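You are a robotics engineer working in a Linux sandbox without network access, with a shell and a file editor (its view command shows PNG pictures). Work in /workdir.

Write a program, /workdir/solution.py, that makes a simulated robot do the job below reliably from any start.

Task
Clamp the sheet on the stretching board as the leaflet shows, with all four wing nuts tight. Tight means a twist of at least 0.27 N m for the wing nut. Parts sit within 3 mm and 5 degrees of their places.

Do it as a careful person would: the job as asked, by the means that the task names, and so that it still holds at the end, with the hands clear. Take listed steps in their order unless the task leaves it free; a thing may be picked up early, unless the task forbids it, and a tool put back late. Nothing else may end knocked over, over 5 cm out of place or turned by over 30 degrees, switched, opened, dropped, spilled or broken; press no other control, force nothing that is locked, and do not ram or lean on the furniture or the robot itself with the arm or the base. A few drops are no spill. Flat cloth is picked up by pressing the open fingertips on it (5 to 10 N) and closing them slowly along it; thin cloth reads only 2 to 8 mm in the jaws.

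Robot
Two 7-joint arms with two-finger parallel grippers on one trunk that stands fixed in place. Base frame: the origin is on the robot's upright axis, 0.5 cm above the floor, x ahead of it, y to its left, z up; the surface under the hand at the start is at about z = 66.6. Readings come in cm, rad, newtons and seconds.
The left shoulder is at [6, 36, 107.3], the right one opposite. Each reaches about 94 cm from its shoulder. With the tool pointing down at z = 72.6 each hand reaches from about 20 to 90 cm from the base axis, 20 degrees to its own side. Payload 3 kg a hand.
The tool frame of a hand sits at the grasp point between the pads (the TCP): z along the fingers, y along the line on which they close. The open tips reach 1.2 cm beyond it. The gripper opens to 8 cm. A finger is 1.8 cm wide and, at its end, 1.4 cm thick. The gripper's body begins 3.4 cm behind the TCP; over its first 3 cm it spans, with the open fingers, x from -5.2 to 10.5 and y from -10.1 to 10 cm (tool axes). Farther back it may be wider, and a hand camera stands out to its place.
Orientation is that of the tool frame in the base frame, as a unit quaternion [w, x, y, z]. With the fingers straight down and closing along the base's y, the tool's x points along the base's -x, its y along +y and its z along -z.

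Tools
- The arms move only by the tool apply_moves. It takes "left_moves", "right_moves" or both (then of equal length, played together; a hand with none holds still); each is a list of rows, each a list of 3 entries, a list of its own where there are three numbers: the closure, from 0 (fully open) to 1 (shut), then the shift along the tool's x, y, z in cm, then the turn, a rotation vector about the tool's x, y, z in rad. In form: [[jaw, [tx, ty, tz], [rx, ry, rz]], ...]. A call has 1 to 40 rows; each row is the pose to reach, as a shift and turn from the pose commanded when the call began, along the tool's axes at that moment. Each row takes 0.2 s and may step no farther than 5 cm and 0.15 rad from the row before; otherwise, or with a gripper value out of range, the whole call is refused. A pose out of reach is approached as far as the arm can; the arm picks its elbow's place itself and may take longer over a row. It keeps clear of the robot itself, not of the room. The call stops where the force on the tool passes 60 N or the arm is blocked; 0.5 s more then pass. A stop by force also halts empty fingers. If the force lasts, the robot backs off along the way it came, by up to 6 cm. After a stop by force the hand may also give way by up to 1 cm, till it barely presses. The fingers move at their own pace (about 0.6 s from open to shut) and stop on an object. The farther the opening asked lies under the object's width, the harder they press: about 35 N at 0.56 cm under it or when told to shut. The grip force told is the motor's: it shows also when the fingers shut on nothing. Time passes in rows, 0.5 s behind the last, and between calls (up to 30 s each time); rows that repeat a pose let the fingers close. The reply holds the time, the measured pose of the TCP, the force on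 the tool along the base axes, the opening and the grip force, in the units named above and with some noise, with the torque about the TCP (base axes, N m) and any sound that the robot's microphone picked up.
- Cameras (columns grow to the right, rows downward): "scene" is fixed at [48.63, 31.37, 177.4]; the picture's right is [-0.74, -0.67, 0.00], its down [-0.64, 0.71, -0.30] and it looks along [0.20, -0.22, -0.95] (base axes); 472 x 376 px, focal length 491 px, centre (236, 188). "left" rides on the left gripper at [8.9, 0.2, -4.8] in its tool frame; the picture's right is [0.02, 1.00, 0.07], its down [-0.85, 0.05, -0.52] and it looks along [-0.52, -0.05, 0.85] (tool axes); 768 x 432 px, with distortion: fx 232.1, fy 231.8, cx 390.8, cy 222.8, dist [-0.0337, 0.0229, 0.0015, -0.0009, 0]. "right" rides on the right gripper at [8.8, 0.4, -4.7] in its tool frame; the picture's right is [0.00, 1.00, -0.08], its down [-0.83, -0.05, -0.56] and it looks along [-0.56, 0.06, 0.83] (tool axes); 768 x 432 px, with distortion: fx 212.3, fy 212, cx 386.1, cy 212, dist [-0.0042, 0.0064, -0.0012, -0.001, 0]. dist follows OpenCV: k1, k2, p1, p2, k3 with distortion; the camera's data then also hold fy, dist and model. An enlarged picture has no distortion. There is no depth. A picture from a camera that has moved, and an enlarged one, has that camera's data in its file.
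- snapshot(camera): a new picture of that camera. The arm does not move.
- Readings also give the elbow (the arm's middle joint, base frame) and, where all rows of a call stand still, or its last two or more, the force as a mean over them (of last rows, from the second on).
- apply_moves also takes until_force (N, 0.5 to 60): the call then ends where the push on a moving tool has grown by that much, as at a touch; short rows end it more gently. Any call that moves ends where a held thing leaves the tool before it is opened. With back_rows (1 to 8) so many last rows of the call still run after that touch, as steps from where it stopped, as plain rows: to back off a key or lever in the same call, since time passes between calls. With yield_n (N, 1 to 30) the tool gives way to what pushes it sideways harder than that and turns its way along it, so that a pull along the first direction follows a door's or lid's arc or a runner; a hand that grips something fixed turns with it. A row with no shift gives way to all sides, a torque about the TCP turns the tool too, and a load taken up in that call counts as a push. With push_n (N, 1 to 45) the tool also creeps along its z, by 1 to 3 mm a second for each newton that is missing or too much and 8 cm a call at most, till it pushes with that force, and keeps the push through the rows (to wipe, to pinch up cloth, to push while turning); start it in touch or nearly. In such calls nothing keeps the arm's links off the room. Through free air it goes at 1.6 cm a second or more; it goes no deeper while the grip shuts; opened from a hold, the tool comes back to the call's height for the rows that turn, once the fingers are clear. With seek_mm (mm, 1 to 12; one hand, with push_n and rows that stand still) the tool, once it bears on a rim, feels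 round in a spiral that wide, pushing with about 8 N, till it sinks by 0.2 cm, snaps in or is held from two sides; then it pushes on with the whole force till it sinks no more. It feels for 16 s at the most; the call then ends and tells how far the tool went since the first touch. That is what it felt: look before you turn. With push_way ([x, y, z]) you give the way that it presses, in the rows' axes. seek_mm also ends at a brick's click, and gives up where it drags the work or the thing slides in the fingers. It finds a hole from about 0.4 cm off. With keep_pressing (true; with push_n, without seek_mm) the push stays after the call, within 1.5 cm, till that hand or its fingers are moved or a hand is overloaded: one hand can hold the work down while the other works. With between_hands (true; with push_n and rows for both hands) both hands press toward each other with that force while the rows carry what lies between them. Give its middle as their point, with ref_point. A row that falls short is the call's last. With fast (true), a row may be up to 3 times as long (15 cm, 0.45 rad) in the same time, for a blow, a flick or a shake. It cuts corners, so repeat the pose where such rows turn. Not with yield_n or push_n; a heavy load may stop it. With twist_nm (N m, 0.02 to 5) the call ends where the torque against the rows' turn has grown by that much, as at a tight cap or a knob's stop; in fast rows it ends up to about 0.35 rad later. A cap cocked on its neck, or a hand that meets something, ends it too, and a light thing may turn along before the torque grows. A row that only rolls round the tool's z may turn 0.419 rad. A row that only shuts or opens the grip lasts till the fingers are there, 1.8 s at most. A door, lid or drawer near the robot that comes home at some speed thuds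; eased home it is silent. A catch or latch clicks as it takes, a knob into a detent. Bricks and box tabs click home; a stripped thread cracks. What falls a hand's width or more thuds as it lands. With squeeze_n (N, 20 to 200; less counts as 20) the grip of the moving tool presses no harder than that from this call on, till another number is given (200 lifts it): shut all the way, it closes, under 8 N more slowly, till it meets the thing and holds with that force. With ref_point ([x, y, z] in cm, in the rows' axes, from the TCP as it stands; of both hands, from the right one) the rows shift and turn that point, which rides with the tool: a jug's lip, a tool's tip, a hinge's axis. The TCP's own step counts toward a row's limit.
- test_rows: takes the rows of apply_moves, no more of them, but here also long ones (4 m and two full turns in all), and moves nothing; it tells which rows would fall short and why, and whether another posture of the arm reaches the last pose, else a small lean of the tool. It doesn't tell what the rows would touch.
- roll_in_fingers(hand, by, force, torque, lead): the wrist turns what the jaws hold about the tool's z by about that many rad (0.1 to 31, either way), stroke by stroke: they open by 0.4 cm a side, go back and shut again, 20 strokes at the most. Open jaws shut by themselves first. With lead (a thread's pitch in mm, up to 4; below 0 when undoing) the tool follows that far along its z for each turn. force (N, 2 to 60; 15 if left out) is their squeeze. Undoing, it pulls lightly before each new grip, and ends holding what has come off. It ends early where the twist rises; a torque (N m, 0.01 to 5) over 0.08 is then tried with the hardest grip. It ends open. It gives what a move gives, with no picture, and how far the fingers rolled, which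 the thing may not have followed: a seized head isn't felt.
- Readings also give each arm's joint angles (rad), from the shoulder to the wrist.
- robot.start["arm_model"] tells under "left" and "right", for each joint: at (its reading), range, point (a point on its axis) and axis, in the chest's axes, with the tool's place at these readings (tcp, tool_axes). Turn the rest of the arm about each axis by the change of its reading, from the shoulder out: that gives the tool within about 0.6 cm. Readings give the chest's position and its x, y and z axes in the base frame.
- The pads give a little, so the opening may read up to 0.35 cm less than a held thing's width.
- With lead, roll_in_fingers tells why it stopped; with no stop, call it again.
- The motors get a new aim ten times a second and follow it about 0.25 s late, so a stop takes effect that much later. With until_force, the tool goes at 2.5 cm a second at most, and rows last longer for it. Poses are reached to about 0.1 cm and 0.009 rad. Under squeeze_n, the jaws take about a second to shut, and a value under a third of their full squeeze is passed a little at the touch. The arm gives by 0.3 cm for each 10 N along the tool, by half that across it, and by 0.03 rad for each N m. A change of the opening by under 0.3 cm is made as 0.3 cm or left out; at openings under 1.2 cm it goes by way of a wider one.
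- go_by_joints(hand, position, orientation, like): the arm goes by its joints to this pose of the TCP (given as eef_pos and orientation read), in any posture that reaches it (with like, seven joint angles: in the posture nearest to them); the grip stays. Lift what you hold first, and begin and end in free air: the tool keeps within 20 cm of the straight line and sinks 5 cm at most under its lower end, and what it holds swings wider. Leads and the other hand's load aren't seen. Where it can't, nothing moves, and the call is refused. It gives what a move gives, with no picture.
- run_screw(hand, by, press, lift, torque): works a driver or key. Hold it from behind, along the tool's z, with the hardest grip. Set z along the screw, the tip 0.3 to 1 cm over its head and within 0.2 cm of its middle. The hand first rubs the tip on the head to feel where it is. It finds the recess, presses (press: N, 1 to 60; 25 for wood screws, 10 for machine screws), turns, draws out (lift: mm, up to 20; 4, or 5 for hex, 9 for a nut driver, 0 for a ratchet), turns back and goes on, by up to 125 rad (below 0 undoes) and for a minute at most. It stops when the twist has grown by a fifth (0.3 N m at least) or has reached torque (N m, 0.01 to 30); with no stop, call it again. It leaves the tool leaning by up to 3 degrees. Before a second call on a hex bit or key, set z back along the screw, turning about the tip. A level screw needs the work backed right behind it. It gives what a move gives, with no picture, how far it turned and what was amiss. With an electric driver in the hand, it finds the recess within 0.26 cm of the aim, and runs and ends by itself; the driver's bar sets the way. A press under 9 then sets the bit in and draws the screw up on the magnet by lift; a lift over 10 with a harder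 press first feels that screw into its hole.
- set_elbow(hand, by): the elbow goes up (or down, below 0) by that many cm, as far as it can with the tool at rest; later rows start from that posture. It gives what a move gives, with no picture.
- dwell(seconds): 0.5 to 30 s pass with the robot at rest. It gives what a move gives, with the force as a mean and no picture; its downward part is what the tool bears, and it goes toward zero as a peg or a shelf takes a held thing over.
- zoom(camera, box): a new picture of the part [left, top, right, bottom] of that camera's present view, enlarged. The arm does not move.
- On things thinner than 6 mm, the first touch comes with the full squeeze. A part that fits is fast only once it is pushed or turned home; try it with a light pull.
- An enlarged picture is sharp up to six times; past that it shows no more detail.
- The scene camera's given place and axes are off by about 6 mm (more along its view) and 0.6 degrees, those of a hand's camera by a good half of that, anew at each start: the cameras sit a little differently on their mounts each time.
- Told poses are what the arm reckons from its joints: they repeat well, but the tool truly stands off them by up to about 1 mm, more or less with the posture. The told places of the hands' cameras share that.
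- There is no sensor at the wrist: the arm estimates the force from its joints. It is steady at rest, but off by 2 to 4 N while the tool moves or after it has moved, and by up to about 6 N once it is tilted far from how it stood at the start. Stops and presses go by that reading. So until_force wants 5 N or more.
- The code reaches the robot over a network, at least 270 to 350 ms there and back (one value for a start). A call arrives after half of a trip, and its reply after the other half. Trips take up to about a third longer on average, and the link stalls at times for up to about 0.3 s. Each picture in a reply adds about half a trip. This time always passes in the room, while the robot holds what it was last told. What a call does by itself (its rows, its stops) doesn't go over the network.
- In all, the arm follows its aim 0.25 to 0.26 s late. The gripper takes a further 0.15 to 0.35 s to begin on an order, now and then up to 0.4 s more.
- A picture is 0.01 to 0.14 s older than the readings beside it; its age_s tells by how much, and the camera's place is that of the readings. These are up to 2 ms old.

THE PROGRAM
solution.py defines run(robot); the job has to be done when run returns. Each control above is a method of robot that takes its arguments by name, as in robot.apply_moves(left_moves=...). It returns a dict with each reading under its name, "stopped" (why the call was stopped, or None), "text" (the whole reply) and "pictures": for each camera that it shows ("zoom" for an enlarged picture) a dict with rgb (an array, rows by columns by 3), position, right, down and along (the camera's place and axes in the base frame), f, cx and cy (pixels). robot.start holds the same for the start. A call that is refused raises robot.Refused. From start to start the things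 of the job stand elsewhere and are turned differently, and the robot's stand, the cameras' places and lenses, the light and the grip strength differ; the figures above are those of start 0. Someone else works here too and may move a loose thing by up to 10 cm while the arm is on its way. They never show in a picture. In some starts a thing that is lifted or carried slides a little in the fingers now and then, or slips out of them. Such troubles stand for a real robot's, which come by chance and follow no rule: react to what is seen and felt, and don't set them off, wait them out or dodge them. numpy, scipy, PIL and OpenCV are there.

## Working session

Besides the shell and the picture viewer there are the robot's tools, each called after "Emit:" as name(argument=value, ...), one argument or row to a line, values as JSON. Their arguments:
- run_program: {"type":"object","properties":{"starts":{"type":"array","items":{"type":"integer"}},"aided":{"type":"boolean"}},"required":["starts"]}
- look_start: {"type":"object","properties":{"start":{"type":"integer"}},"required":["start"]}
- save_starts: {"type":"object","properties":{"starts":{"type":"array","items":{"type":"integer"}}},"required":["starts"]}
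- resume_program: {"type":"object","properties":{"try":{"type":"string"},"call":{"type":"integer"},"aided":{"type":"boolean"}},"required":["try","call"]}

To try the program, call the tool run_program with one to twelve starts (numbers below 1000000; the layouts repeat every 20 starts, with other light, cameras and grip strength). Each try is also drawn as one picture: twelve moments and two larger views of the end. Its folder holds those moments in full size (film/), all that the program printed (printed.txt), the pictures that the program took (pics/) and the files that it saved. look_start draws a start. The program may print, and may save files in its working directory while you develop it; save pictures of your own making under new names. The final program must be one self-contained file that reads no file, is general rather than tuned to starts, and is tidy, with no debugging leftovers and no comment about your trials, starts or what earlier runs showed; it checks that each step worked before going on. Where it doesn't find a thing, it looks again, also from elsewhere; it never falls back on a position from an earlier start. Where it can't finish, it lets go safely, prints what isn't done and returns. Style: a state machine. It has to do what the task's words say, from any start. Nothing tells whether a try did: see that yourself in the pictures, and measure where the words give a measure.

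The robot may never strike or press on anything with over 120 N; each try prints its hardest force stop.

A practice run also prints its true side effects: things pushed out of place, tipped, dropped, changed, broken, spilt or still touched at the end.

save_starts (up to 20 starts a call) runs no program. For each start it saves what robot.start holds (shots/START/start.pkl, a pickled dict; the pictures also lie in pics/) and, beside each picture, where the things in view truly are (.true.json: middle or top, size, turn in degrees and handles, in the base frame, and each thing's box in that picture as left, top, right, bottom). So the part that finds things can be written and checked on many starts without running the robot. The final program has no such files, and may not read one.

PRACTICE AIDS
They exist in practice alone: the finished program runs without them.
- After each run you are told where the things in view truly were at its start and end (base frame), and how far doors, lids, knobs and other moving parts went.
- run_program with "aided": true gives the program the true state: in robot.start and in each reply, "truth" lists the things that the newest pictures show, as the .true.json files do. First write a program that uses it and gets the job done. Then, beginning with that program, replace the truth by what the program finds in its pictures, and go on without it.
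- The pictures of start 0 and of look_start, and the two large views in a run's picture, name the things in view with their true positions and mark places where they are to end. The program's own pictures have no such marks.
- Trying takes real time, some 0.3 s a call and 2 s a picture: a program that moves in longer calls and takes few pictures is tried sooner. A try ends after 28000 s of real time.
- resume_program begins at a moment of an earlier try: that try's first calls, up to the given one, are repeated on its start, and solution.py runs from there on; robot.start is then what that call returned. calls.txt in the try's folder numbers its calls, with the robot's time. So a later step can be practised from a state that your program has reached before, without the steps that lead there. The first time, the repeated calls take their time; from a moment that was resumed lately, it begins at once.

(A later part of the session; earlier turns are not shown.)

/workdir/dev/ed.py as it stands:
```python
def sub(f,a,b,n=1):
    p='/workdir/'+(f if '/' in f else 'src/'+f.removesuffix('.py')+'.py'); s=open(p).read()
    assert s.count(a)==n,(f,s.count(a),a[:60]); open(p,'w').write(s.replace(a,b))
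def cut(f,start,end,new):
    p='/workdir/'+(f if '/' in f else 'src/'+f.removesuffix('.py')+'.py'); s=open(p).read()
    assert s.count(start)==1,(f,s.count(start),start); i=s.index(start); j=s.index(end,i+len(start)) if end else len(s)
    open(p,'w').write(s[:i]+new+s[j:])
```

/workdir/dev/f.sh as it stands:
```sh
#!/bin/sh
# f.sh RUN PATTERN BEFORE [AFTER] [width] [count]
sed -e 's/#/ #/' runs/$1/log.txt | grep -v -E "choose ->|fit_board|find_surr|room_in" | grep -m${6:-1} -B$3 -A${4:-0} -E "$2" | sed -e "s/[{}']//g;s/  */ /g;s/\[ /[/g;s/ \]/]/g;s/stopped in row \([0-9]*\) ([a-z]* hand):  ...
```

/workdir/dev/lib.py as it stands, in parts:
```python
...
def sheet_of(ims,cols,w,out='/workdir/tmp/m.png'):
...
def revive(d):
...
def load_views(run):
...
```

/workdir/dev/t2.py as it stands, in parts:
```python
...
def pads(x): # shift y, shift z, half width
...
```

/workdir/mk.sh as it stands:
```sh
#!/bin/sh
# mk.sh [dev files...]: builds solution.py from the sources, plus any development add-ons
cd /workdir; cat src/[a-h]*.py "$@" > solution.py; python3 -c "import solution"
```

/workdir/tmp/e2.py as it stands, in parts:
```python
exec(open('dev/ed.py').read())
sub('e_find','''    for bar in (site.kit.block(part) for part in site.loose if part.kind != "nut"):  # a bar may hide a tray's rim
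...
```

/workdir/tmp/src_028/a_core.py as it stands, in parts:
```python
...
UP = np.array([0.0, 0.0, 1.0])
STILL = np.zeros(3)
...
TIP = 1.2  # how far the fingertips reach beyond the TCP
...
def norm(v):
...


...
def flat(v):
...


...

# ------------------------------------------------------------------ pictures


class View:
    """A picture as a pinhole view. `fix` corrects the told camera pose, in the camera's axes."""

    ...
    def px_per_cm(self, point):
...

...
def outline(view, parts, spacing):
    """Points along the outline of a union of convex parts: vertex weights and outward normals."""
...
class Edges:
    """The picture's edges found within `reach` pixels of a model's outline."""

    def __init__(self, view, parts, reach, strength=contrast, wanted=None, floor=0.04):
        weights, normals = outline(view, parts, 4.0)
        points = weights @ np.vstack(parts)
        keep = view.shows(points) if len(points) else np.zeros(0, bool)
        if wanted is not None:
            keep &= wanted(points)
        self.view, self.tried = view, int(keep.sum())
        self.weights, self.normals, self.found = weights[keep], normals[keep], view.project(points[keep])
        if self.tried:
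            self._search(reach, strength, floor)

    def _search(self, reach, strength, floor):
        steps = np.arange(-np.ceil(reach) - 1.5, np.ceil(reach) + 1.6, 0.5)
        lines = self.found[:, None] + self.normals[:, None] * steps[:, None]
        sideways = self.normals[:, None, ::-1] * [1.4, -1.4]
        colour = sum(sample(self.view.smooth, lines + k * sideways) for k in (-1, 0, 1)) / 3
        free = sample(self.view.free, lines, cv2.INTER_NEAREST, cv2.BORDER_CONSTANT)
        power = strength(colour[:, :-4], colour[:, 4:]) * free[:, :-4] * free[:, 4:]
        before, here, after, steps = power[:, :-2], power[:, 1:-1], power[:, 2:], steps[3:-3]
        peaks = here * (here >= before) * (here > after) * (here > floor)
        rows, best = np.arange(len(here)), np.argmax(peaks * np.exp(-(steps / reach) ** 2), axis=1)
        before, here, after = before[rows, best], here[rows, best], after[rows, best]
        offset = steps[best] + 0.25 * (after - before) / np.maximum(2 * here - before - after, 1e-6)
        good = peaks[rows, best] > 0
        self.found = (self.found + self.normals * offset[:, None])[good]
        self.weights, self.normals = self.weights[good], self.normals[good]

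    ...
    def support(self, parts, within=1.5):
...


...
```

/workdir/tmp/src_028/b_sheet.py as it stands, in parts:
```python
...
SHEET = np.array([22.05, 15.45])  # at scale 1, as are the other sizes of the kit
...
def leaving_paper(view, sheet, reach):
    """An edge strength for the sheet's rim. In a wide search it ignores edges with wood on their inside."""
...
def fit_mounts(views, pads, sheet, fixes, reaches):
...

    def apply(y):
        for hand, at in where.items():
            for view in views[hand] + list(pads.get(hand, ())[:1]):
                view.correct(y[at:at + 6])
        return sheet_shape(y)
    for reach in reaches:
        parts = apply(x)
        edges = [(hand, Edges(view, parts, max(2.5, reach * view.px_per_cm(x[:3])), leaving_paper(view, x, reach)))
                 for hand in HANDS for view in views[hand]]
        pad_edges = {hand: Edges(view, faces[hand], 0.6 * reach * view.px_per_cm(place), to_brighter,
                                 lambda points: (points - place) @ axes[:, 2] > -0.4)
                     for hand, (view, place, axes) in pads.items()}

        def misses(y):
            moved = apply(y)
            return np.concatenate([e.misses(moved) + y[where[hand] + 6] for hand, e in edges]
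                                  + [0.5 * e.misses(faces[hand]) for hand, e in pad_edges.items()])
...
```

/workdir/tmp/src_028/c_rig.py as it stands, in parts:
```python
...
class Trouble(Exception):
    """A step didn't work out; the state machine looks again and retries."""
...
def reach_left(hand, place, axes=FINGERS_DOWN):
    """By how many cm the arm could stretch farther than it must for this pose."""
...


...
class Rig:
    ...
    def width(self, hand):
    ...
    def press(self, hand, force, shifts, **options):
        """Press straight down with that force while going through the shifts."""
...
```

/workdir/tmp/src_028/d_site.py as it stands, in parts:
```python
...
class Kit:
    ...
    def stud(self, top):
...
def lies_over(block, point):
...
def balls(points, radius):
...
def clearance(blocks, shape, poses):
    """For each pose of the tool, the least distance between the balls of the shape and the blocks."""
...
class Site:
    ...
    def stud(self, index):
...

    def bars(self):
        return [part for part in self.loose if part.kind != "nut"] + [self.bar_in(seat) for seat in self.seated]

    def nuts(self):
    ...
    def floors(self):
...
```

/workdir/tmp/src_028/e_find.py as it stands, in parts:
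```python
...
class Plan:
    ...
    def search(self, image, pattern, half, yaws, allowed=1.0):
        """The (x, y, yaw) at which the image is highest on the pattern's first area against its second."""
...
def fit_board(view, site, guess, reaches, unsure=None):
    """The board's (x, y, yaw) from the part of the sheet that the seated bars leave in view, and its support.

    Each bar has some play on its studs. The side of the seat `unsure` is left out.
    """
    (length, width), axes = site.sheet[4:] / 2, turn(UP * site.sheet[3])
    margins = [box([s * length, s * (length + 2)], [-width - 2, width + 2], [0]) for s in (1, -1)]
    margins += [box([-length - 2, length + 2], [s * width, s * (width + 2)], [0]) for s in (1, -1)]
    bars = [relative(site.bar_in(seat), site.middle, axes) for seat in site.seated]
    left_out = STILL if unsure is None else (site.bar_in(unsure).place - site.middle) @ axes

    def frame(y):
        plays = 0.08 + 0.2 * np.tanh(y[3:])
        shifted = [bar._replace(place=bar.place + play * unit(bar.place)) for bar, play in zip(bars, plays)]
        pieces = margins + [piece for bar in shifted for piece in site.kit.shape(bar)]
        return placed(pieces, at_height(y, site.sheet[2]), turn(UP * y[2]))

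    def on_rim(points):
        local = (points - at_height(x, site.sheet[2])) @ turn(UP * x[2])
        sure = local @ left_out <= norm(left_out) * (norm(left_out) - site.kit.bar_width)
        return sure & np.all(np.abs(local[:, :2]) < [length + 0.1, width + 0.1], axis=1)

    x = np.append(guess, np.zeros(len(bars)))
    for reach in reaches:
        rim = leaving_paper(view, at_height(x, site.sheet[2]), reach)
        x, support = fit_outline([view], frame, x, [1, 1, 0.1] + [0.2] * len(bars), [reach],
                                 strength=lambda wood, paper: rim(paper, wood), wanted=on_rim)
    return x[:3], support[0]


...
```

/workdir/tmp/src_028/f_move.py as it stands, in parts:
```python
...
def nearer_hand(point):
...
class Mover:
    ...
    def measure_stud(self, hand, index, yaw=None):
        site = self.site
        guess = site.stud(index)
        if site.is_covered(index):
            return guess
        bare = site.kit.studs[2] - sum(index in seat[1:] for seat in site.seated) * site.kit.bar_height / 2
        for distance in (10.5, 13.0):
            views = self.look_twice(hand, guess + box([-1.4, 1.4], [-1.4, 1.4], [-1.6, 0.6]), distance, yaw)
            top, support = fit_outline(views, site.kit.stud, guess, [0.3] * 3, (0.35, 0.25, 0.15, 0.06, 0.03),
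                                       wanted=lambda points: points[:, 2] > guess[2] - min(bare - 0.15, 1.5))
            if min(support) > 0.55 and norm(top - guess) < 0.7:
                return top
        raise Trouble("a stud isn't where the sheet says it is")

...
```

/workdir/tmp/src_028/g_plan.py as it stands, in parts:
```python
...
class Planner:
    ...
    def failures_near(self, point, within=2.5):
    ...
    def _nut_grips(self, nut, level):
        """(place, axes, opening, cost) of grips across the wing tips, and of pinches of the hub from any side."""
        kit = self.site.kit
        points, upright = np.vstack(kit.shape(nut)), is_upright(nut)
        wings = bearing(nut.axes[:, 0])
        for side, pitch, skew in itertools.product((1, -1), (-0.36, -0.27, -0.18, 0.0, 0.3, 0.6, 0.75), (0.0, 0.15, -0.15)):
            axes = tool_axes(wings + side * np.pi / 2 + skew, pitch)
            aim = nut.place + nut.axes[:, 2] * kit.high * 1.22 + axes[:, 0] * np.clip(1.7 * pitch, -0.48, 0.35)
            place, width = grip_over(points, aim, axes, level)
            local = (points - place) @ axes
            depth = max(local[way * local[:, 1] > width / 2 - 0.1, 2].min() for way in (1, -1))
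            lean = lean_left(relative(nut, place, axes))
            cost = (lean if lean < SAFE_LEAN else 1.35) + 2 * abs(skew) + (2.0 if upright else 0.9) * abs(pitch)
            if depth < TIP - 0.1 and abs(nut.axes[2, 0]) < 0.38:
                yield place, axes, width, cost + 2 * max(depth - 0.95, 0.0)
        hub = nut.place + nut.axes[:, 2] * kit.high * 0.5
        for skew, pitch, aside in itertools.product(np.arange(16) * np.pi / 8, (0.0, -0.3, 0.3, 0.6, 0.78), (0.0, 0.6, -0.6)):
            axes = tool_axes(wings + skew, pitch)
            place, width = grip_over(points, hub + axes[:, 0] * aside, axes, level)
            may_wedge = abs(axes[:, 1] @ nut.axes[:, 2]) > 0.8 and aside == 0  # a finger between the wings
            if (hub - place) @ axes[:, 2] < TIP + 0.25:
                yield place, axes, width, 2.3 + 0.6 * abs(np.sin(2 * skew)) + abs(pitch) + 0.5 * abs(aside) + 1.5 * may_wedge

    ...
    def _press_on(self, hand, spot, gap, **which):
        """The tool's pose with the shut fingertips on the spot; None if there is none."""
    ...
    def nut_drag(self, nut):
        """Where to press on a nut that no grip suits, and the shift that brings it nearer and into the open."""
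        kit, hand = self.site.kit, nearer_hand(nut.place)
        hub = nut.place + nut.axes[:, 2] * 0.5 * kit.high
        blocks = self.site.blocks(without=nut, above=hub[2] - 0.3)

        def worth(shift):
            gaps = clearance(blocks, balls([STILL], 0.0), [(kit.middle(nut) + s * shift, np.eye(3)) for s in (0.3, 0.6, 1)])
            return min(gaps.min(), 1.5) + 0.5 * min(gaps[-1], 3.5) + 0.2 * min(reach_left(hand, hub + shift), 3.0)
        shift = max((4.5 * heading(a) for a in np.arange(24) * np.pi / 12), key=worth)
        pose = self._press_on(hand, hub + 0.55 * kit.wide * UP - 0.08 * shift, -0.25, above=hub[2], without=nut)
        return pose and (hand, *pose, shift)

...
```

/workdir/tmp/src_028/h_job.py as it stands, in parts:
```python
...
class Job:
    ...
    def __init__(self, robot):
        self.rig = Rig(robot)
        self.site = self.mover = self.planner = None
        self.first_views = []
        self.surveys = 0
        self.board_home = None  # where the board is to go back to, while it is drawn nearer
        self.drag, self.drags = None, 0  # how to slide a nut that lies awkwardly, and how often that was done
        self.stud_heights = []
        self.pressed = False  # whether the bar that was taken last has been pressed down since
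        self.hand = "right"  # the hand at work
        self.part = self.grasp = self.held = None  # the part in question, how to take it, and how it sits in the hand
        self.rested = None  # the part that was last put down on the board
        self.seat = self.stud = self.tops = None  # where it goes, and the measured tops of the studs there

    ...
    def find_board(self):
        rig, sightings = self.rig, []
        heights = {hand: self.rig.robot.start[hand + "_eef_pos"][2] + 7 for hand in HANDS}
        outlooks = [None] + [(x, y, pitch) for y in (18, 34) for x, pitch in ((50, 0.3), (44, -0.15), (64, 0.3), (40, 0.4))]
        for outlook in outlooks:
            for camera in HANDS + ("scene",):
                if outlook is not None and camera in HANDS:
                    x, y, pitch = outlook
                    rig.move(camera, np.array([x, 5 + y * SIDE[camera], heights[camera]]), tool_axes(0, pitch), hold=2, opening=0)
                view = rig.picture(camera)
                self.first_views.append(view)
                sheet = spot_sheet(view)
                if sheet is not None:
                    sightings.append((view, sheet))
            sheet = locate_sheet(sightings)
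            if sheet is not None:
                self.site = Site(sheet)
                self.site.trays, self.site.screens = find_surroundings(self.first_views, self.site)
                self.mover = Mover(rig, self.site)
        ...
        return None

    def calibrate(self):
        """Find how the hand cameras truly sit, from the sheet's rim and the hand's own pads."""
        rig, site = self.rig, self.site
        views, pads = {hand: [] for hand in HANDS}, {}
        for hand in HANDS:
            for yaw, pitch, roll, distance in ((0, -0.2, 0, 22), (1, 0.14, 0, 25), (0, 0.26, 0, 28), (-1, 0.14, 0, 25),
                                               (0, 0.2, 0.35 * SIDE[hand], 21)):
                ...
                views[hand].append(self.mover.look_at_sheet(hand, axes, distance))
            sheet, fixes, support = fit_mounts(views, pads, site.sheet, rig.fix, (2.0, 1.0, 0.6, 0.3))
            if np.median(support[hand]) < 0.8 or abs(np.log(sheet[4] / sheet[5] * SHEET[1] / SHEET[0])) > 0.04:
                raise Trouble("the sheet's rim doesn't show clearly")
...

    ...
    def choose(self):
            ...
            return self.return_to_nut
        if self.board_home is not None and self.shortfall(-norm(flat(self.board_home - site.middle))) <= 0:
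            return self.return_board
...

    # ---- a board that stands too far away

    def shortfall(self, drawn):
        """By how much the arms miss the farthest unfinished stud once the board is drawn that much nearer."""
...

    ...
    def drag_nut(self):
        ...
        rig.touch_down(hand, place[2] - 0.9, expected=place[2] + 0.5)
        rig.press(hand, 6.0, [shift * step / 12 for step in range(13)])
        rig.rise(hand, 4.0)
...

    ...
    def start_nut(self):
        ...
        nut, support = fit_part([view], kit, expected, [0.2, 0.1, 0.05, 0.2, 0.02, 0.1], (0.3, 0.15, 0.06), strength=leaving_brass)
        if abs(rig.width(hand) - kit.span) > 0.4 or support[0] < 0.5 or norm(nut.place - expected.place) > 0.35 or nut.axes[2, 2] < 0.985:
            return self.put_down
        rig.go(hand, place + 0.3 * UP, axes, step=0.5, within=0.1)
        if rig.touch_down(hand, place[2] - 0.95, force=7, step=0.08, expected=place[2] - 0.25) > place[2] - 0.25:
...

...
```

View /workdir/tmp/m.png

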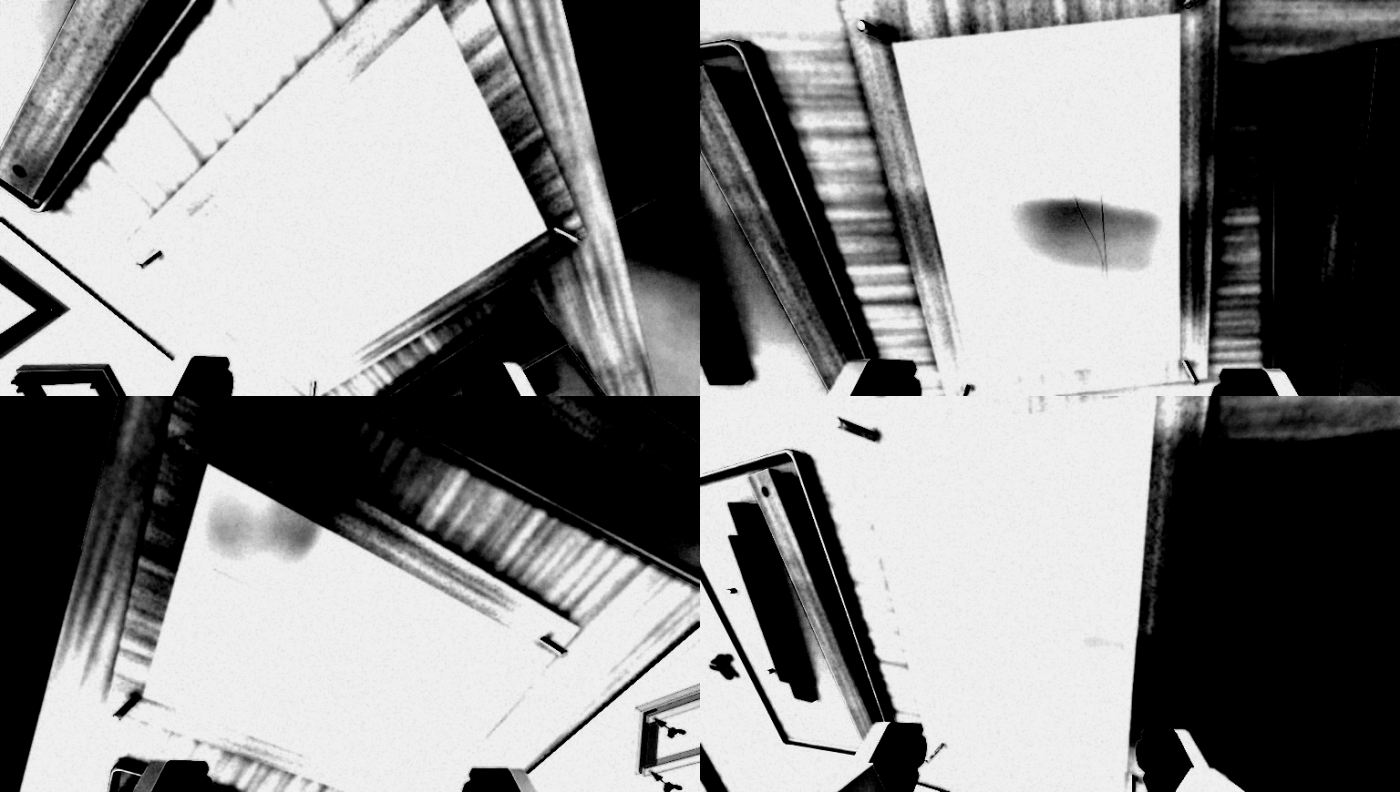

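```bash
cd /workdir && grep -E "nut_grasp|measure_nut|_drag|put_down ->|squeeze_n.: 25|!!|check_nut|_board ->  *s|loose" runs/028_start185/log.txt | sed 's/  */ /g;s/{.squeeze_n.: \([0-9]*\)}.*Mz/sq\1/' | cut -c1-150 | sed -n 3,75p
```

```text
 198.8 #84 loose [('short', [61.3, -20.8, 79.4]), ('long', [90.8, 24.2, 79.6]), ('long', [65.6, -15.0, 79.6]), ('short', [96.3, 30.4, 79.3]), ('nut', 
 310.6 #135 put_down -> ([63.18 6.42 82.42], yaw 0.96 pitch -0.37) 
 323.0 #140 put_down -> survey 
 373.2 #170 loose [('short', [67.3, 12.1, 80.7]), ('long', [90.8, 24.3, 79.5]), ('long', [65.7, -15.0, 79.6]), ('nut', [92.3, 16.8, 78.8]), ('nut', [7
 672.4 #302 measure_nut -> nut[91.62 17.25 79.69] x[0.56 0.78 0.29] z[ 0.81 -0.58 -0.02] TRUE [92.6, 16.6, 79.6] y54.0 t90
 672.4 #302 nut_grasp -> None 
 672.4 #303 nut_drag -> (left, [92.57 17.01 81.8 ], yaw 3.14 pitch 0.55, [-4.35 -1.16 0. ]) 
 728.1 #326 loose [('nut', [72.5, -14.8, 78.9]), ('nut', [92.2, 16.7, 78.9]), ('nut', [96.6, 35.9, 79.4]), ('nut', [65.0, -29.4, 79.4])] table 78.85
 743.5 #331 measure_nut -> nut[91.56 17.17 79.61] x[0.54 0.79 0.28] z[ 0.83 -0.56 -0.02] TRUE [92.4, 16.6, 79.6] y56.0 t90
 743.5 #331 nut_grasp -> None 
 743.5 #332 nut_drag -> (left, [92.52 16.76 81.72], yaw 3.14 pitch 0.55, [-4.35 1.16 0. ]) 
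 801.7 #355 loose [('nut', [96.5, 35.9, 79.4]), ('nut', [65.2, -29.6, 79.4]), ('nut', [92.6, 16.4, 78.9]), ('nut', [72.3, -14.6, 78.9])] table 78.85
 817.5 #360 measure_nut -> nut[92.18 16.96 80.11] x[0.64 0.77 0. ] z[ 0.68 -0.56 -0.47] TRUE [93.0, 16.3, 79.5] y50.0 t120
 817.5 #361 nut_grasp -> grasp left [91.61 15.61 80.34] yaw -2.65 pitch 0.78 open 4.0 cost 4.48 
 817.5 #362 nut_drag -> (left, [92.69 16.49 81.95], yaw -2.88 pitch 0.80, [-4.35 1.16 0. ]) 
 873.6 #385 loose [('nut', [89.7, 17.5, 78.9]), ('nut', [96.7, 36.1, 79.4]), ('nut', [65.1, -29.6, 79.4]), ('nut', [72.4, -14.8, 78.9])] table 78.85
 890.1 #390 measure_nut -> nut[89.85 17.7 78.87] x[ 0.32 0.95 -0. ] z[0. 0. 1.] TRUE [89.9, 17.6, 79.9] y71.0 t0
 890.1 #391 nut_grasp -> grasp left [89.29 17.43 80.35] yaw -2.69 pitch 0.60 open 4.1 cost 3.63 
 909.4 #397 l sq25 0.25 w 0.3 
 909.4 #397 !! plan_nut the jaws missed the part
 950.9 #418 loose [('nut', [96.6, 36.4, 79.4]), ('nut', [72.2, -14.8, 78.9]), ('nut', [91.0, 18.1, 78.9]), ('nut', [65.0, -29.3, 79.4])] table 78.85
 960.8 #422 measure_nut -> nut[ 73.12 -14.19 79.64] x[ 0.77 -0.56 -0.29] z[-0.58 -0.81 0.02] TRUE [72.6, -15.0, 79.6] y-36.0 t90
 960.8 #423 nut_grasp -> grasp right [ 73.14 -14.18 80.1 ] yaw 0.94 pitch 0.00 open 4.9 cost 2.40 
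 974.3 #428 r sq25 -0.05 w 1.32 
 975.7 #430 put_down -> ([65.48 12.19 82.1 ], yaw 0.26 pitch -0.02) 
 987.1 #435 put_down -> choose 
1002.4 #440 measure_nut -> nut[64.92 12.09 81.6 ] x[ 0.25 -0.92 -0.3 ] z[-0.97 -0.26 0. ] TRUE [64.0, 11.8, 81.6] y-75.0 t90
1002.4 #441 nut_grasp -> grasp left [63.76 11.77 82.21] yaw 0.26 pitch -0.18 open 4.9 cost 0.56 
1016.2 #446 l sq25 0.03 w 3.5 
1017.9 #448 put_down -> ([64.83 12.03 82.62], yaw 0.26 pitch 0.80) 
1028.5 #453 put_down -> choose 
1035.5 #457 measure_nut -> nut[65.17 12.16 80.86] x[0.04 1. 0. ] z[ 0.01 -0. 1. ] TRUE [65.2, 12.1, 81.8] y-93.0 t0
1035.5 #458 nut_grasp -> grasp left [65.18 12.15 82.72] yaw -0.04 pitch 0.00 open 5.0 cost -0.23 
1206.7 #530 turn_nut -> check_nut 
1224.5 #543 measure_nut -> nut[79.41 18.07 82.42] x[ 0.97 0.26 -0.01] z[ 0.01 -0. 1. ] TRUE [79.5, 18.0, 83.4] y15.0 t0
1224.5 #543 check_nut -> choose 
1284.2 #571 return_board -> survey 
1328.9 #598 loose [('nut', [96.8, 36.3, 79.4]), ('nut', [91.1, 18.2, 78.9]), ('nut', [64.9, -29.7, 79.4])] table 78.85
1338.7 #602 measure_nut -> nut[ 65.11 -30.52 80.27] x[-0.95 -0.09 0.29] z[-0.1 0.99 -0.01] TRUE [65.1, -29.5, 80.2] y-175.0 t90
1338.7 #603 nut_grasp -> grasp right [ 65. -29.39 80.89] yaw -1.47 pitch -0.36 open 4.9 cost 0.64 
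1353.4 #608 r sq25 -0.26 w 3.52 
1354.8 #610 put_down -> ([74.48 -1.34 82.63], yaw -1.05 pitch 0.64) 
1366.4 #615 put_down -> choose 
1374.1 #619 measure_nut -> nut[74.62 -1.69 80.9 ] x[ 0.7 0.72 -0.01] z[0.01 0.01 1. ] TRUE [74.7, -1.7, 81.8] y-134.0 t0
1374.1 #620 nut_grasp -> grasp right [74.63 -1.68 82.76] yaw -0.77 pitch 0.00 open 5.0 cost -0.02 
1550.0 #684 turn_nut -> check_nut 
1562.4 #689 measure_nut -> nut[ 78.49 -11.19 82.5 ] x[-0.9 0.43 0. ] z[0.01 0.01 1. ] TRUE [78.6, -11.2, 83.4] y155.0 t0
1562.4 #689 check_nut -> choose 
1578.9 #694 measure_nut -> nut[91.14 18.3 78.89] x[ 0.9 0.44 -0. ] z[ 0.01 -0.02 1. ] TRUE [91.2, 18.2, 79.9] y26.0 t0
1578.9 #694 nut_grasp -> None 
1578.9 #696 nut_drag -> None 
1578.9 #696 tray_drag -> None 
1578.9 #696 !! plan_nut there is no way to get at a wing nut
1616.2 #715 loose [('nut', [90.9, 18.0, 78.9]), ('nut', [96.8, 36.2, 79.4])] table 78.85
1631.0 #720 measure_nut -> nut[97.23 35.81 80.21] x[-0.34 -0.9 -0.28] z[-0.94 0.35 0.02] TRUE [96.4, 36.1, 80.2] y-110.0 t90
1631.0 #723 nut_grasp -> None 
1631.0 #723 nut_drag -> None 
1631.0 #724 tray_drag -> (left, [81.08 31.3 80.86], yaw -2.09 pitch 0.30, [-3.8 0.01 0. ]) 
1687.8 #747 loose [('nut', [93.1, 36.2, 79.4])] table 78.85
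1704.0 #752 measure_nut -> nut[93.58 35.78 80.18] x[-0.34 -0.9 -0.28] z[-0.94 0.35 0.01] TRUE [92.7, 36.1, 80.2] y-109.0 t90
1704.0 #753 nut_grasp -> grasp left [92.51 36.21 80.89] yaw -0.21 pitch -0.36 open 4.9 cost 1.50 
1717.0 #758 l sq25 0.17 w 3.5 
1718.5 #760 put_down -> ([75.64 7.05 82.52], yaw 1.05 pitch 0.80) 
1731.2 #765 put_down -> choose 
1740.0 #769 measure_nut -> nut[75.68 6.85 80.87] x[-0.69 0.73 0.01] z[ 0.01 -0.01 1. ] TRUE [75.7, 6.8, 81.8] y-46.0 t0
1740.0 #770 nut_grasp -> grasp left [75.69 6.85 82.73] yaw 0.76 pitch 0.00 open 5.0 cost -0.14 
1904.9 #834 turn_nut -> check_nut 
1914.6 #839 measure_nut -> nut[77.22 21.13 82.43] x[ 0.94 0.35 -0.02] z[ 0.02 -0.01 1. ] TRUE [77.3, 21.1, 83.4] y20.0 t0
1914.6 #839 check_nut -> choose 
1914.6 #839 !! choose no loose wing nut is in sight
1949.8 #858 loose [('nut', [90.0, 16.9, 78.9]), ('nut', [81.7, -16.4, 78.9]), ('nut', [35.7, -57.4, 78.9])] table 78.85
1965.5 #866 measure_nut -> None TRUE [78.7, -11.0, 83.4] y155.0 t0
1981.2 #871 measure_nut -> nut[90.03 17.25 78.92] x[ 1. 0.08 -0. ] z[ 0. -0.02 1. ] TRUE [90.1, 17.2, 79.9] y5.0 t0
```

```bash
cd /workdir && sed -n 1,110p src/c_rig.py
```

```text
# ------------------------------------------------------------------ the robot


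class Trouble(Exception):
    """A step didn't work out; the state machine looks again and retries."""


def shoulder(hand):
    return np.array([6.0, 36.0 * SIDE[hand], 107.3])


def reach_left(hand, place, axes=FINGERS_DOWN):
    """By how many cm the arm could stretch farther than it must for this pose."""
    back = shoulder(hand) - (place - WRIST * axes[:, 2])
    along = back @ axes[:, 2]
    return 71.9 - np.hypot(along, np.sqrt(max(back @ back - along ** 2, 0.0)) - 8.8)


def lean_and_yaw(hand, place, axes):
    """The tool's lean from upright, its yaw unwrapped into the wrist's range, and the turn left there."""
    tip = np.cross(-UP, axes[:, 2])
    lean = unit(tip) * np.arctan2(norm(tip), -axes[2, 2])
    middle = bearing(place - shoulder(hand)) - SIDE[hand] * np.pi / 4
    off = wrap(bearing(-(turn(-lean) @ axes)[:, 0]) - middle)
    return lean, middle + off, 2.86 - abs(off)


def between(hand, start, end, step=3.5):
    """The poses on a straight way, at most `step` cm apart, turning the way round that the wrist allows."""
    (lean0, yaw0, _), (lean1, yaw1, _) = lean_and_yaw(hand, *start), lean_and_yaw(hand, *end)
    count = int(max(norm(end[0] - start[0]) / step, np.hypot(norm(lean1 - lean0), yaw1 - yaw0) / 0.115)) + 1
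    return [(start[0] + s * (end[0] - start[0]), turn(lean0 + s * (lean1 - lean0)) @ tool_axes(yaw0 + s * (yaw1 - yaw0)))
            for s in np.arange(1, count + 1) / count]


def wrist_out(hand, place, axes):
    """The level way from the shoulder to the wrist; the arm is cramped where it is short."""
    return flat(place - WRIST * axes[:, 2] - shoulder(hand))


def elbow_stays_in(hand, place, axes):
    """A tool that leans outward can swing the elbow out after it, against a wall beside the robot."""
    line = unit(place - WRIST * axes[:, 2] - shoulder(hand))
    swing = min(30.0, 7.0 * np.sqrt(max(reach_left(hand, place, axes), 0.0)))
    leaning, upright = (SIDE[hand] * (12.5 * line + swing * unit(up - line * (up @ line)))[1] for up in (-axes[:, 2], UP))
    return leaning < max(6.5, upright + 1.0)


def swings_out(hand, elbow, place, axes):
    """Whether the elbow is outside the shoulder, and farther out than it would be if it stood upright."""
    aside = np.cross(UP, unit(wrist_out(hand, place, axes)))
    return min(SIDE[hand] * (elbow - shoulder(hand)) @ np.column_stack([aside, [0, 1, 0]])) > 3.5


def can_reach(hand, place, axes, spare=1.0):
    return (reach_left(hand, place, axes) > spare and lean_and_yaw(hand, place, axes)[2] > 0.2
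            and norm(wrist_out(hand, place, axes)) > 22 and norm(flat(place - shoulder(OTHER[hand]))) > 25
            and elbow_stays_in(hand, place, axes))


def within_reach(hand, place, axes):
    """The place, moved toward or away from the shoulders as far as the arm needs it."""
    away = flat(place - shoulder(OTHER[hand]))
    place = place + unit(away) * max(26.0 - norm(away), 0.0)
    out = wrist_out(hand, place, axes)
    place = place + unit(out) * max(29.0 - norm(out), 0.0)
    for _ in range(6):
        place = place - unit(out) * max(3.0 - reach_left(hand, place, axes), 0.0)
    return place


def linkage(model, angles):
    """For these joint angles, in the chest's axes: the TCP, the tool's axes, and a point on each joint's axis and its way."""
    origin, axes, points, ways = STILL, np.eye(3), [], []
    for at, point, way, angle in zip(model["at"], np.array(model["point"]), np.array(model["axis"]), angles):
        points.append(origin + axes @ point)
        ways.append(axes @ way)
        axes = axes @ turn(way * (angle - at))
        origin = points[-1] - axes @ point
    return origin + axes @ model["tcp"], axes @ np.transpose(model["tool_axes"]), np.array(points), np.array(ways)


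def foresee_elbows(model, angles, poses):
    """The elbow's place for each pose, in the chest's axes, when the joints move as little as they can."""
    for place, axes in poses:
        for _ in range(3):
            tcp, tool, points, ways = linkage(model, angles)
            rates = np.vstack([np.cross(ways, tcp - points).T / 100, ways.T])
            miss = np.r_[(place - tcp) / 100, turn_vector(axes @ tool.T)]
            angles = angles + rates.T @ np.linalg.solve(rates @ rates.T + 1e-4 * np.eye(6), miss)
            angles = np.clip(angles, *np.transpose(model["range"]))
        yield points[3]


def closure(opening):
    return float(np.clip(1 - opening / 8, 0, 1))


def finger_parts(width):
    """The fingers and the underside of the gripper in tool axes, a little too large."""
    parts = [box([-1.6, 1.6], [-10, 10], [-3.2, -8])]
    for side in (1, -1):
        face = width / 2 - 0.05
        parts.append(box([-1, 1], [side * face, side * (face + 1.55)], [-0.7, TIP]))
        parts.append(np.vstack([box([-1, 1], [side * (face + 0.7), side * (face + 1.8)], [-0.5]),
                                box([-1.2, 1.2], [side * (face + 1.2), side * (face + 3.0)], [-3.4])]))
    return parts
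```

```bash
cd /workdir && sh dev/f.sh 028_start185 "nut_drag -> \(" 0 5 200 3; grep -h -A4 "nut_drag -> (" runs/02[78]_*/log.txt | grep -E "touch drag" | awk '{print $NF}' | tr '\n' ' '; sed -n 110,300p src/c_rig.py | grep -A22 "def touch_down\|def press" | head -50
```

```text
 672.4 #303 nut_drag -> (left, [92.57 17.01 81.8], yaw 3.14 pitch 0.55, [-4.35 -1.16 0.]) 
 672.4 #303 plan_nut -> drag_nut 
 686.0 #305 l uf 6.0 [92.73, 17.0, 81.73] yaw -3.13 F [2.9, -0.1, 2.6] Mz 0.12 w 0.0 STOP15
 686.0 #305 touch drag_nut 0.83
 689.4 #306 l push_n: 6.0,  [88.56, 16.05, 81.3] yaw -3.14 F [11.0, 1.9, 7.7] Mz -0.37 w 0.0 
 690.8 #307 drag_nut -> survey 
--
 743.5 #332 nut_drag -> (left, [92.52 16.76 81.72], yaw 3.14 pitch 0.55, [-4.35 1.16 0.]) 
 743.5 #332 plan_nut -> drag_nut 
 757.3 #334 l uf 6.0 [92.59, 16.88, 81.72] yaw -3.14 F [0.7, 0.3, 2.9] Mz 0.01 w 0.0 STOP14
 757.3 #334 touch drag_nut 0.90
 760.7 #335 l push_n: 6.0,  [88.36, 18.02, 81.27] yaw -3.14 F [6.5, -2.4, 6.2] Mz 0.3 w 0.0 
 762.1 #336 drag_nut -> survey 
--
 817.5 #362 nut_drag -> (left, [92.69 16.49 81.95], yaw -2.88 pitch 0.80, [-4.35 1.16 0.]) 
 817.5 #362 plan_nut -> drag_nut 
 830.9 #364 l uf 6.0 [92.77, 16.49, 81.43] yaw -2.88 F [2.3, -1.1, 2.1] Mz 0.23 w 0.0 STOP15
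 830.9 #364 touch drag_nut 0.38
 834.3 #365 l push_n: 6.0,  [88.53, 17.67, 81.94] yaw -2.88 F [11.2, -0.1, 7.5] Mz 0.16 w 0.0 
 835.7 #366 drag_nut -> survey 

0.91 1.62 1.07 0.94 0.96 0.95 0.94 0.93 1.62 1.62 1.63 1.30 1.28 1.31 1.29 1.29 1.00 1.00 1.01 0.92 0.83 0.90 0.38 1.02 1.19 1.05 1.17 1.13 1.06 1.41 0.96     def touch_down(self, hand, lowest, force=6.0, step=0.2, expected=np.inf):
        """Sink straight down to the height `lowest`, or till something is met; gives the height reached.

        A touch above the expected height is tried again, as the force reading jumps at times.
        """
        for _ in range(4):
            before = self.height(hand)
            stopped = self.move(hand, at_height(self.pose(hand)[0], lowest), step=step, until_force=force)
            if not stopped or self.height(hand) < expected or before - self.height(hand) < 0.05:
                break
        return self.height(hand)

    def press(self, hand, force, shifts, **options):
        """Press straight down with that force while going through the shifts."""
        axes = self.pose(hand)[1]
        self.play({hand: [(self.jaw[hand], shift @ axes, STILL) for shift in shifts]},
                  push_n=force, push_way=(-UP @ axes).tolist(), **options)

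    def rise(self, hand, by, step=1.5):
        self.go(hand, self.pose(hand)[0] + by * UP, step=step, within=2.0)

    def set_jaws(self, hand, opening, **options):
        self.play({hand: [(closure(opening), STILL, STILL)] * 2}, **options)
        return self.width(hand)

    def mount(self, hand):
        """The camera's corrected place and axes in the tool frame."""
        place = np.mean([m[0] for m in self.mounts[hand]], axis=0)
        axes = Rotation.from_matrix(np.mean([m[1] for m in self.mounts[hand]], axis=0)).as_matrix()
        return place + axes @ self.fix[hand][:3], axes @ turn(self.fix[hand][3:])

    def tool_in(self, hand, view):
        """The tool's pose when the view was taken; the camera's data are finer than the readings."""
        place, axes = self.mount(hand)
        tool = view.axes @ axes.T
```

```bash
cd /workdir && cat > tmp/t16.py <<'E'
exec(open('dev/lib.py').read())
P=load_views('028_start185'); ims=[]
for p in P:
    if 'measure_nut' in p['by'] and p['call'] in (302,331,390,694):
        ims.append(revive(p['view']).rgb)
sheet_of(ims,2,600)
E
python3 tmp/t16.py
```

```text
(no output)
```

View /workdir/tmp/m.png

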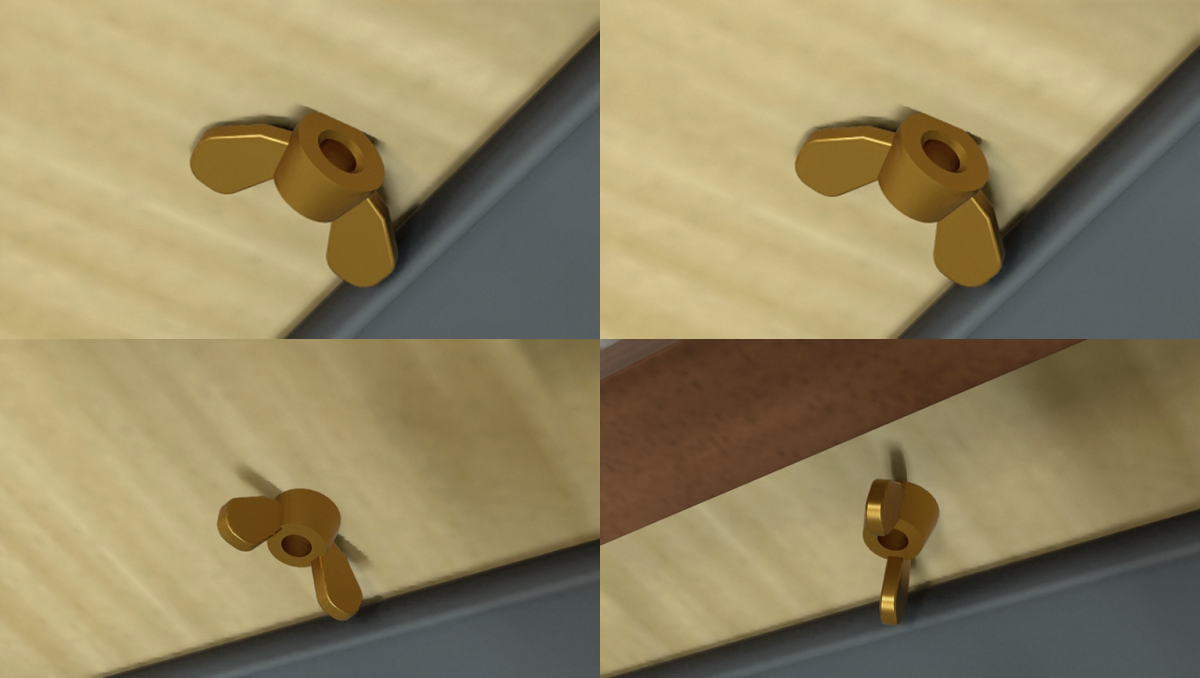

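```bash
cd /workdir && cat > tmp/e3.py <<'E'
exec(open('dev/ed.py').read())
# glare
sub('a_core','''    """The picture's edges found within `reach` pixels of a model's outline."""

    def __init__(self, view, parts, reach, strength=contrast, wanted=None, floor=0.04):''','''    """The picture's edges found within `reach` pixels of a model's outline.

    The outline of something `pale` may be lost in glare; such stretches don't count against it.
    """

    def __init__(self, view, parts, reach, strength=contrast, wanted=None, pale=False):''')
sub('a_core','''            self._search(reach, strength, floor)

    def _search(self, reach, strength, floor):''','''            self._search(reach, strength, pale)

    def _search(self, reach, strength, pale):''')
sub('a_core','(here > floor)','(here > 0.04)')
sub('a_core','''        good = peaks[rows, best] > 0
''','''        good = peaks[rows, best] > 0
        self.tried -= pale * min(np.sum(~good & (colour.min(axis=(1, 2)) > GLARE)), 0.6 * self.tried)
''')
sub('a_core','''# ------------------------------------------------------------------ pictures

''','''# ------------------------------------------------------------------ pictures

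GLARE = 235  # a picture shows little where all its colours are brighter than this

''')
sub('b_sheet','''        edges = [(hand, Edges(view, parts, max(2.5, reach * view.px_per_cm(x[:3])), leaving_paper(view, x, reach)))
                 for hand in HANDS for view in views[hand]]''','''        edges = [(hand, Edges(view, parts, max(2.5, reach * view.px_per_cm(x[:3])), leaving_paper(view, x, reach), pale=True))
                 for hand in HANDS for view in views[hand]]''')
sub('e_find','rim(paper, wood), wanted=on_rim)','rim(paper, wood), wanted=on_rim, pale=True)')
sub('f_move','''min(bare - 0.15, 1.5))''','''min(bare - 0.15, 1.5), pale=True)''')
sub('h_job','''        for hand in HANDS:
            for yaw, pitch, roll, distance in''','''        for hand in sorted(HANDS, key=self.glare.get):
            for yaw, pitch, roll, distance in''')
sub('h_job','''rig.fix, (2.0, 1.0, 0.6, 0.3))
            if np.median(support[hand]) < 0.8 or abs(np.log(sheet[4] / sheet[5] * SHEET[1] / SHEET[0])) > 0.04:''','''rig.fix, (2.0, 1.0, 0.6, 0.3)[len(pads):])
            misshape = abs(np.log(sheet[4] / sheet[5] * SHEET[1] / SHEET[0]))
            if np.median(support[hand]) < (0.5 if pads else 0.75) or misshape > 0.04:''')
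sub('h_job','''from the sheet's rim and the hand's own pads."""''','''from the sheet's rim and the hand's own pads; the clearer one first."""''')
sub('h_job','''                self.first_views.append(view)
''','''                self.first_views.append(view)
                self.glare[camera] = max(np.mean(view.rgb > GLARE), 0.1)
''')
sub('h_job','''        self.first_views = []
''','''        self.first_views, self.glare = [], {}
''')
# nuts in the board's way
cut('h_job','''        if self.board_home is not None and self.shortfall(-norm''','''    # ---- a board that stands too far away''','''        way_home = STILL if self.board_home is None else flat(self.board_home - site.middle)
        urgent = [nut for nut in site.nuts() if site.is_in_way(nut, way_home) and len(self.planner.failures_near(nut.place, 5)) < 5]
        if way_home.any() and self.shortfall(-norm(way_home)) <= 0 and (not urgent or len(site.tight) == 4):
            return self.return_board
        if len(site.tight) == 4:
            return None
        self.stud = min(set(range(4)) - site.tight, key=lambda i: reach_left(nearer_hand(site.stud(i)), site.stud(i)))
        if not site.nuts():
            raise Trouble("no loose wing nut is in sight")
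        self.part = min([nut for nut in site.nuts() if nut is self.rested] or urgent or site.nuts(), key=self.nut_cost)
        return self.plan_nut

    def nut_cost(self, nut):
        way = norm(nut.place - self.site.stud(self.stud)) + norm(nut.place - self.site.middle)
        return way + 25 * len(self.planner.failures_near(nut.place))

''')
sub('d_site','''    def bars(self):''','''    def is_in_way(self, part, shift):
        """Whether sliding the board by that shift would push the part or hem it in."""
        board = self.floors()[0]
        now, then = clearance([board], balls([STILL], 0.0), [(part.place - s * shift, np.eye(3)) for s in (0, 1)])
        return then < min(now - 1.0, 6.0) and not lies_over(board, part.place)

    def bars(self):''')
sub('h_job','rig.press(hand, 6.0, [shift','rig.press(hand, 10.0, [shift')
sub('g_plan','''        pose = self._press_on(hand, hub + 0.55 * kit.wide * UP - 0.08 * shift, -0.25, above=hub[2], without=nut)
''','''        spot, which = hub + 0.55 * kit.wide * UP - 0.08 * shift, {"above": hub[2], "without": nut}
        pose = self._press_on(hand, spot, 0.2, **which) or self._press_on(hand, spot, -0.25, **which)
''')
sub('g_plan','''            if (hub - place) @ axes[:, 2] < TIP + 0.25:
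                yield place, axes, width, 2.3 + 0.6 * abs(np.sin(2 * skew)) + abs(pitch) + 0.5 * abs(aside) + 1.5 * may_wedge''','''            beyond = max((hub - place) @ axes[:, 2] - TIP + 0.1, 0.0)  # a hub at the very tips squirts out
            if beyond < 0.35:
                cost = 0.6 * abs(np.sin(2 * skew)) + abs(pitch) + 0.5 * abs(aside) + 1.5 * may_wedge + 2.5 * beyond
                yield place, axes, width, 2.3 + cost''')
E
python3 tmp/e3.py && ./mk.sh dev/tail.py && sed -n '/def choose/,/too far away/p' src/h_job.py; sh dev/f.sh 028_start196 "jaws missed" 8 0 180 1;  sh dev/f.sh 028_start192 "go onto" 14 0 200 1
```

```text
    def choose(self):
        """Pick the next piece of work, in the leaflet's order."""
        site = self.site
        if self.board_home is None and self.shortfall(0.0) > 0:
            return self.draw_board
        seats = [seat for seat in SEATS if seat not in site.seated]
        if seats:
            return self.plan_bar([seat for seat in seats if seat[0] == seats[0][0]])
        if site.capped - site.tight:
            self.stud = min(site.capped - site.tight)
            return self.return_to_nut
        way_home = STILL if self.board_home is None else flat(self.board_home - site.middle)
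        urgent = [nut for nut in site.nuts() if site.is_in_way(nut, way_home) and len(self.planner.failures_near(nut.place, 5)) < 5]
        if way_home.any() and self.shortfall(-norm(way_home)) <= 0 and (not urgent or len(site.tight) == 4):
            return self.return_board
        if len(site.tight) == 4:
            return None
        self.stud = min(set(range(4)) - site.tight, key=lambda i: reach_left(nearer_hand(site.stud(i)), site.stud(i)))
        if not site.nuts():
            raise Trouble("no loose wing nut is in sight")
        self.part = min([nut for nut in site.nuts() if nut is self.rested] or urgent or site.nuts(), key=self.nut_cost)
        return self.plan_nut

    def nut_cost(self, nut):
        way = norm(nut.place - self.site.stud(self.stud)) + norm(nut.place - self.site.middle)
        return way + 25 * len(self.planner.failures_near(nut.place))

    # ---- a board that stands too far away
1037.1 #456 straighten -> None [-0.609, 0.155, 0.337, 2.559, -0.119, 0.436, -0.169] [17.91, 40.88, 137.3]
1046.2 #460 measure_nut -> nut[51.06 5.88 60.59] x[-0.47 -0.65 0.59] z[0.07 0.65 0.76] TRUE [51.1, 6.4, 61.1] y-129.0 t45
1052.8 #461 straighten -> None [0.194, 0.112, -0.155, 2.599, 0.028, 0.436, 0.016] [17.69, -34.99, 137.81]
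1052.8 #462 nut_grasp -> grasp left [51.36 6.57 61.43] yaw -0.63 pitch 0.00 open 4.2 cost 2.05 
1059.7 #464 fit in take shift [0.02 -0.05 -0.14] turn [-0.03 0.03 -0.01] sup [1.] TRUE [51.1, 6.4, 61.1] y-129.0 t45
1065.4 #466 l uf 7 [51.38, 6.58, 61.42] yaw -0.63 F [-1.4, -1.3, 0.9] Mz -0.09 w 4.19 
1065.4 #466 touch take -0.01
1068.5 #467 l squeeze_n: 25 [51.32, 6.57, 61.45] yaw -0.63 F [-1.2, -1.4, 0.4] Mz -0.17 w 0.0 
1068.5 #467 !! plan_nut the jaws missed the part

 751.6 #347 touch take 0.05
 753.7 #348 r squeeze_n: 200 [45.35, 7.15, 87.78] yaw 1.58 F [-0.6, -0.9, 0.1] Mz -0.03 w 3.86 
 755.3 #349 plan_nut -> start_nut 
 758.6 #351 hold_spot -> ([41. 20.69 88.64], yaw -1.12 pitch 0.00) 
 767.1 #353 l uf 8 [41.14, 20.68, 88.69] yaw -1.12 F [-0.4, 2.2, 1.5] Mz 0.11 w 0.0 STOP9
 767.1 #353 touch hold_board 0.65
 768.8 #354 l push_n: 20.0, , keep_pressing: True [41.21, 20.64, 88.63] yaw -1.12 F [-6.2, 4.9, 20.5] Mz 0.05 w 0.0 
 768.8 #354 hold_board -> None 
 768.8 #355 fit in start_nut shift [0.07 -0.07 -0.24] turn [0.03 0. -0.01] sup [0.82] TRUE [54.7, -8.1, 91.0] y47.0 t0
 773.3 #357 r uf 7 [54.74, -8.03, 90.6] yaw 2.39 F [-0.9, -0.4, -0.4] Mz -0.02 w 3.84 STOP8
 775.1 #358 r uf 7 [54.74, -8.03, 90.6] yaw 2.39 F [0.1, -0.5, -0.5] Mz -0.02 w 3.84 STOP5
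 775.1 #358 touch start_nut 0.78
 781.8 #359 r push_n: 8.0, , seek_mm: 3 [54.73, -8.16, 90.58] yaw 2.40 F [0.3, -1.6, 1.7] Mz -0.04 w 3.84 stopped in row 4 (right hand): it sank and bears again, or is held from two side
 781.8 #359 TEXT the right tool went since the first touch: [0.0, -0.11, 0.0]
 783.9 #360 !! start_nut the nut didnt go onto the stud
```

```bash
cd /workdir && python3 - <<'E'
import glob,re,numpy as np
R=[]
for f in sorted(glob.glob('runs/02[4678]_*/log.txt')):
    s=None
    for l in open(f):
        if 'fit in start_nut' in l: s=[float(x) for x in re.search(r'shift \[([^\]]*)\]',l)[1].split()]
        if 'touch start_nut' in l and s: R.append(s+[float(l.split()[-1])]); s=None
R=np.array(R); print(len(R),R.mean(0).round(2),R.std(0).round(2),np.corrcoef(R[:,2],R[:,3])[0,1])
print(R[np.argsort(-R[:,3])[:12]]); print(R[np.argsort(R[:,2])[:6]]); print(np.percentile(R[:,3],[0,5,50,95]))
E
```

```text
169 [-0.01 -0.02  0.05  0.46] [0.07 0.07 0.07 0.09] -0.2549306389146787
[[-0.13 -0.1   0.11  0.82]
 [ 0.07 -0.07 -0.24  0.78]
 [-0.15 -0.12  0.13  0.69]
 [ 0.05 -0.06  0.09  0.67]
 [-0.02 -0.11  0.08  0.66]
 [-0.12 -0.14  0.15  0.64]
 [-0.06 -0.03 -0.02  0.64]
 [-0.03 -0.01  0.    0.61]
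 [ 0.05  0.02 -0.08  0.61]
 [-0.08 -0.03 -0.03  0.6 ]
 [-0.08 -0.13  0.1   0.6 ]
 [-0.05 -0.14  0.1   0.6 ]]
[[ 0.07 -0.07 -0.24  0.78]
 [ 0.1   0.12 -0.14  0.47]
 [-0.04  0.06 -0.12  0.53]
 [ 0.09  0.12 -0.12  0.47]
 [-0.07  0.   -0.1   0.54]
 [-0.09  0.09 -0.09  0.59]]
[0.22  0.33  0.44  0.606]
```

```bash
cd /workdir && cat > tmp/e4.py <<'E'
exec(open('dev/ed.py').read())
sub('h_job','''        if abs(rig.width(hand) - kit.span) > 0.4 or support[0] < 0.5 or norm(nut.place - expected.place) > 0.35 or nut.axes[2, 2] < 0.985:
            return self.put_down
''','''        slid = expected.place - nut.place
        if abs(rig.width(hand) - kit.span) > 0.4 or support[0] < 0.5 or norm(slid) > 0.35 or nut.axes[2, 2] < 0.985:
            return self.put_down
        place = place + max(slid[2], 0.0) * UP
''')
E
python3 tmp/e4.py && ./mk.sh dev/tail.py && echo ok
```

```text
ok
```

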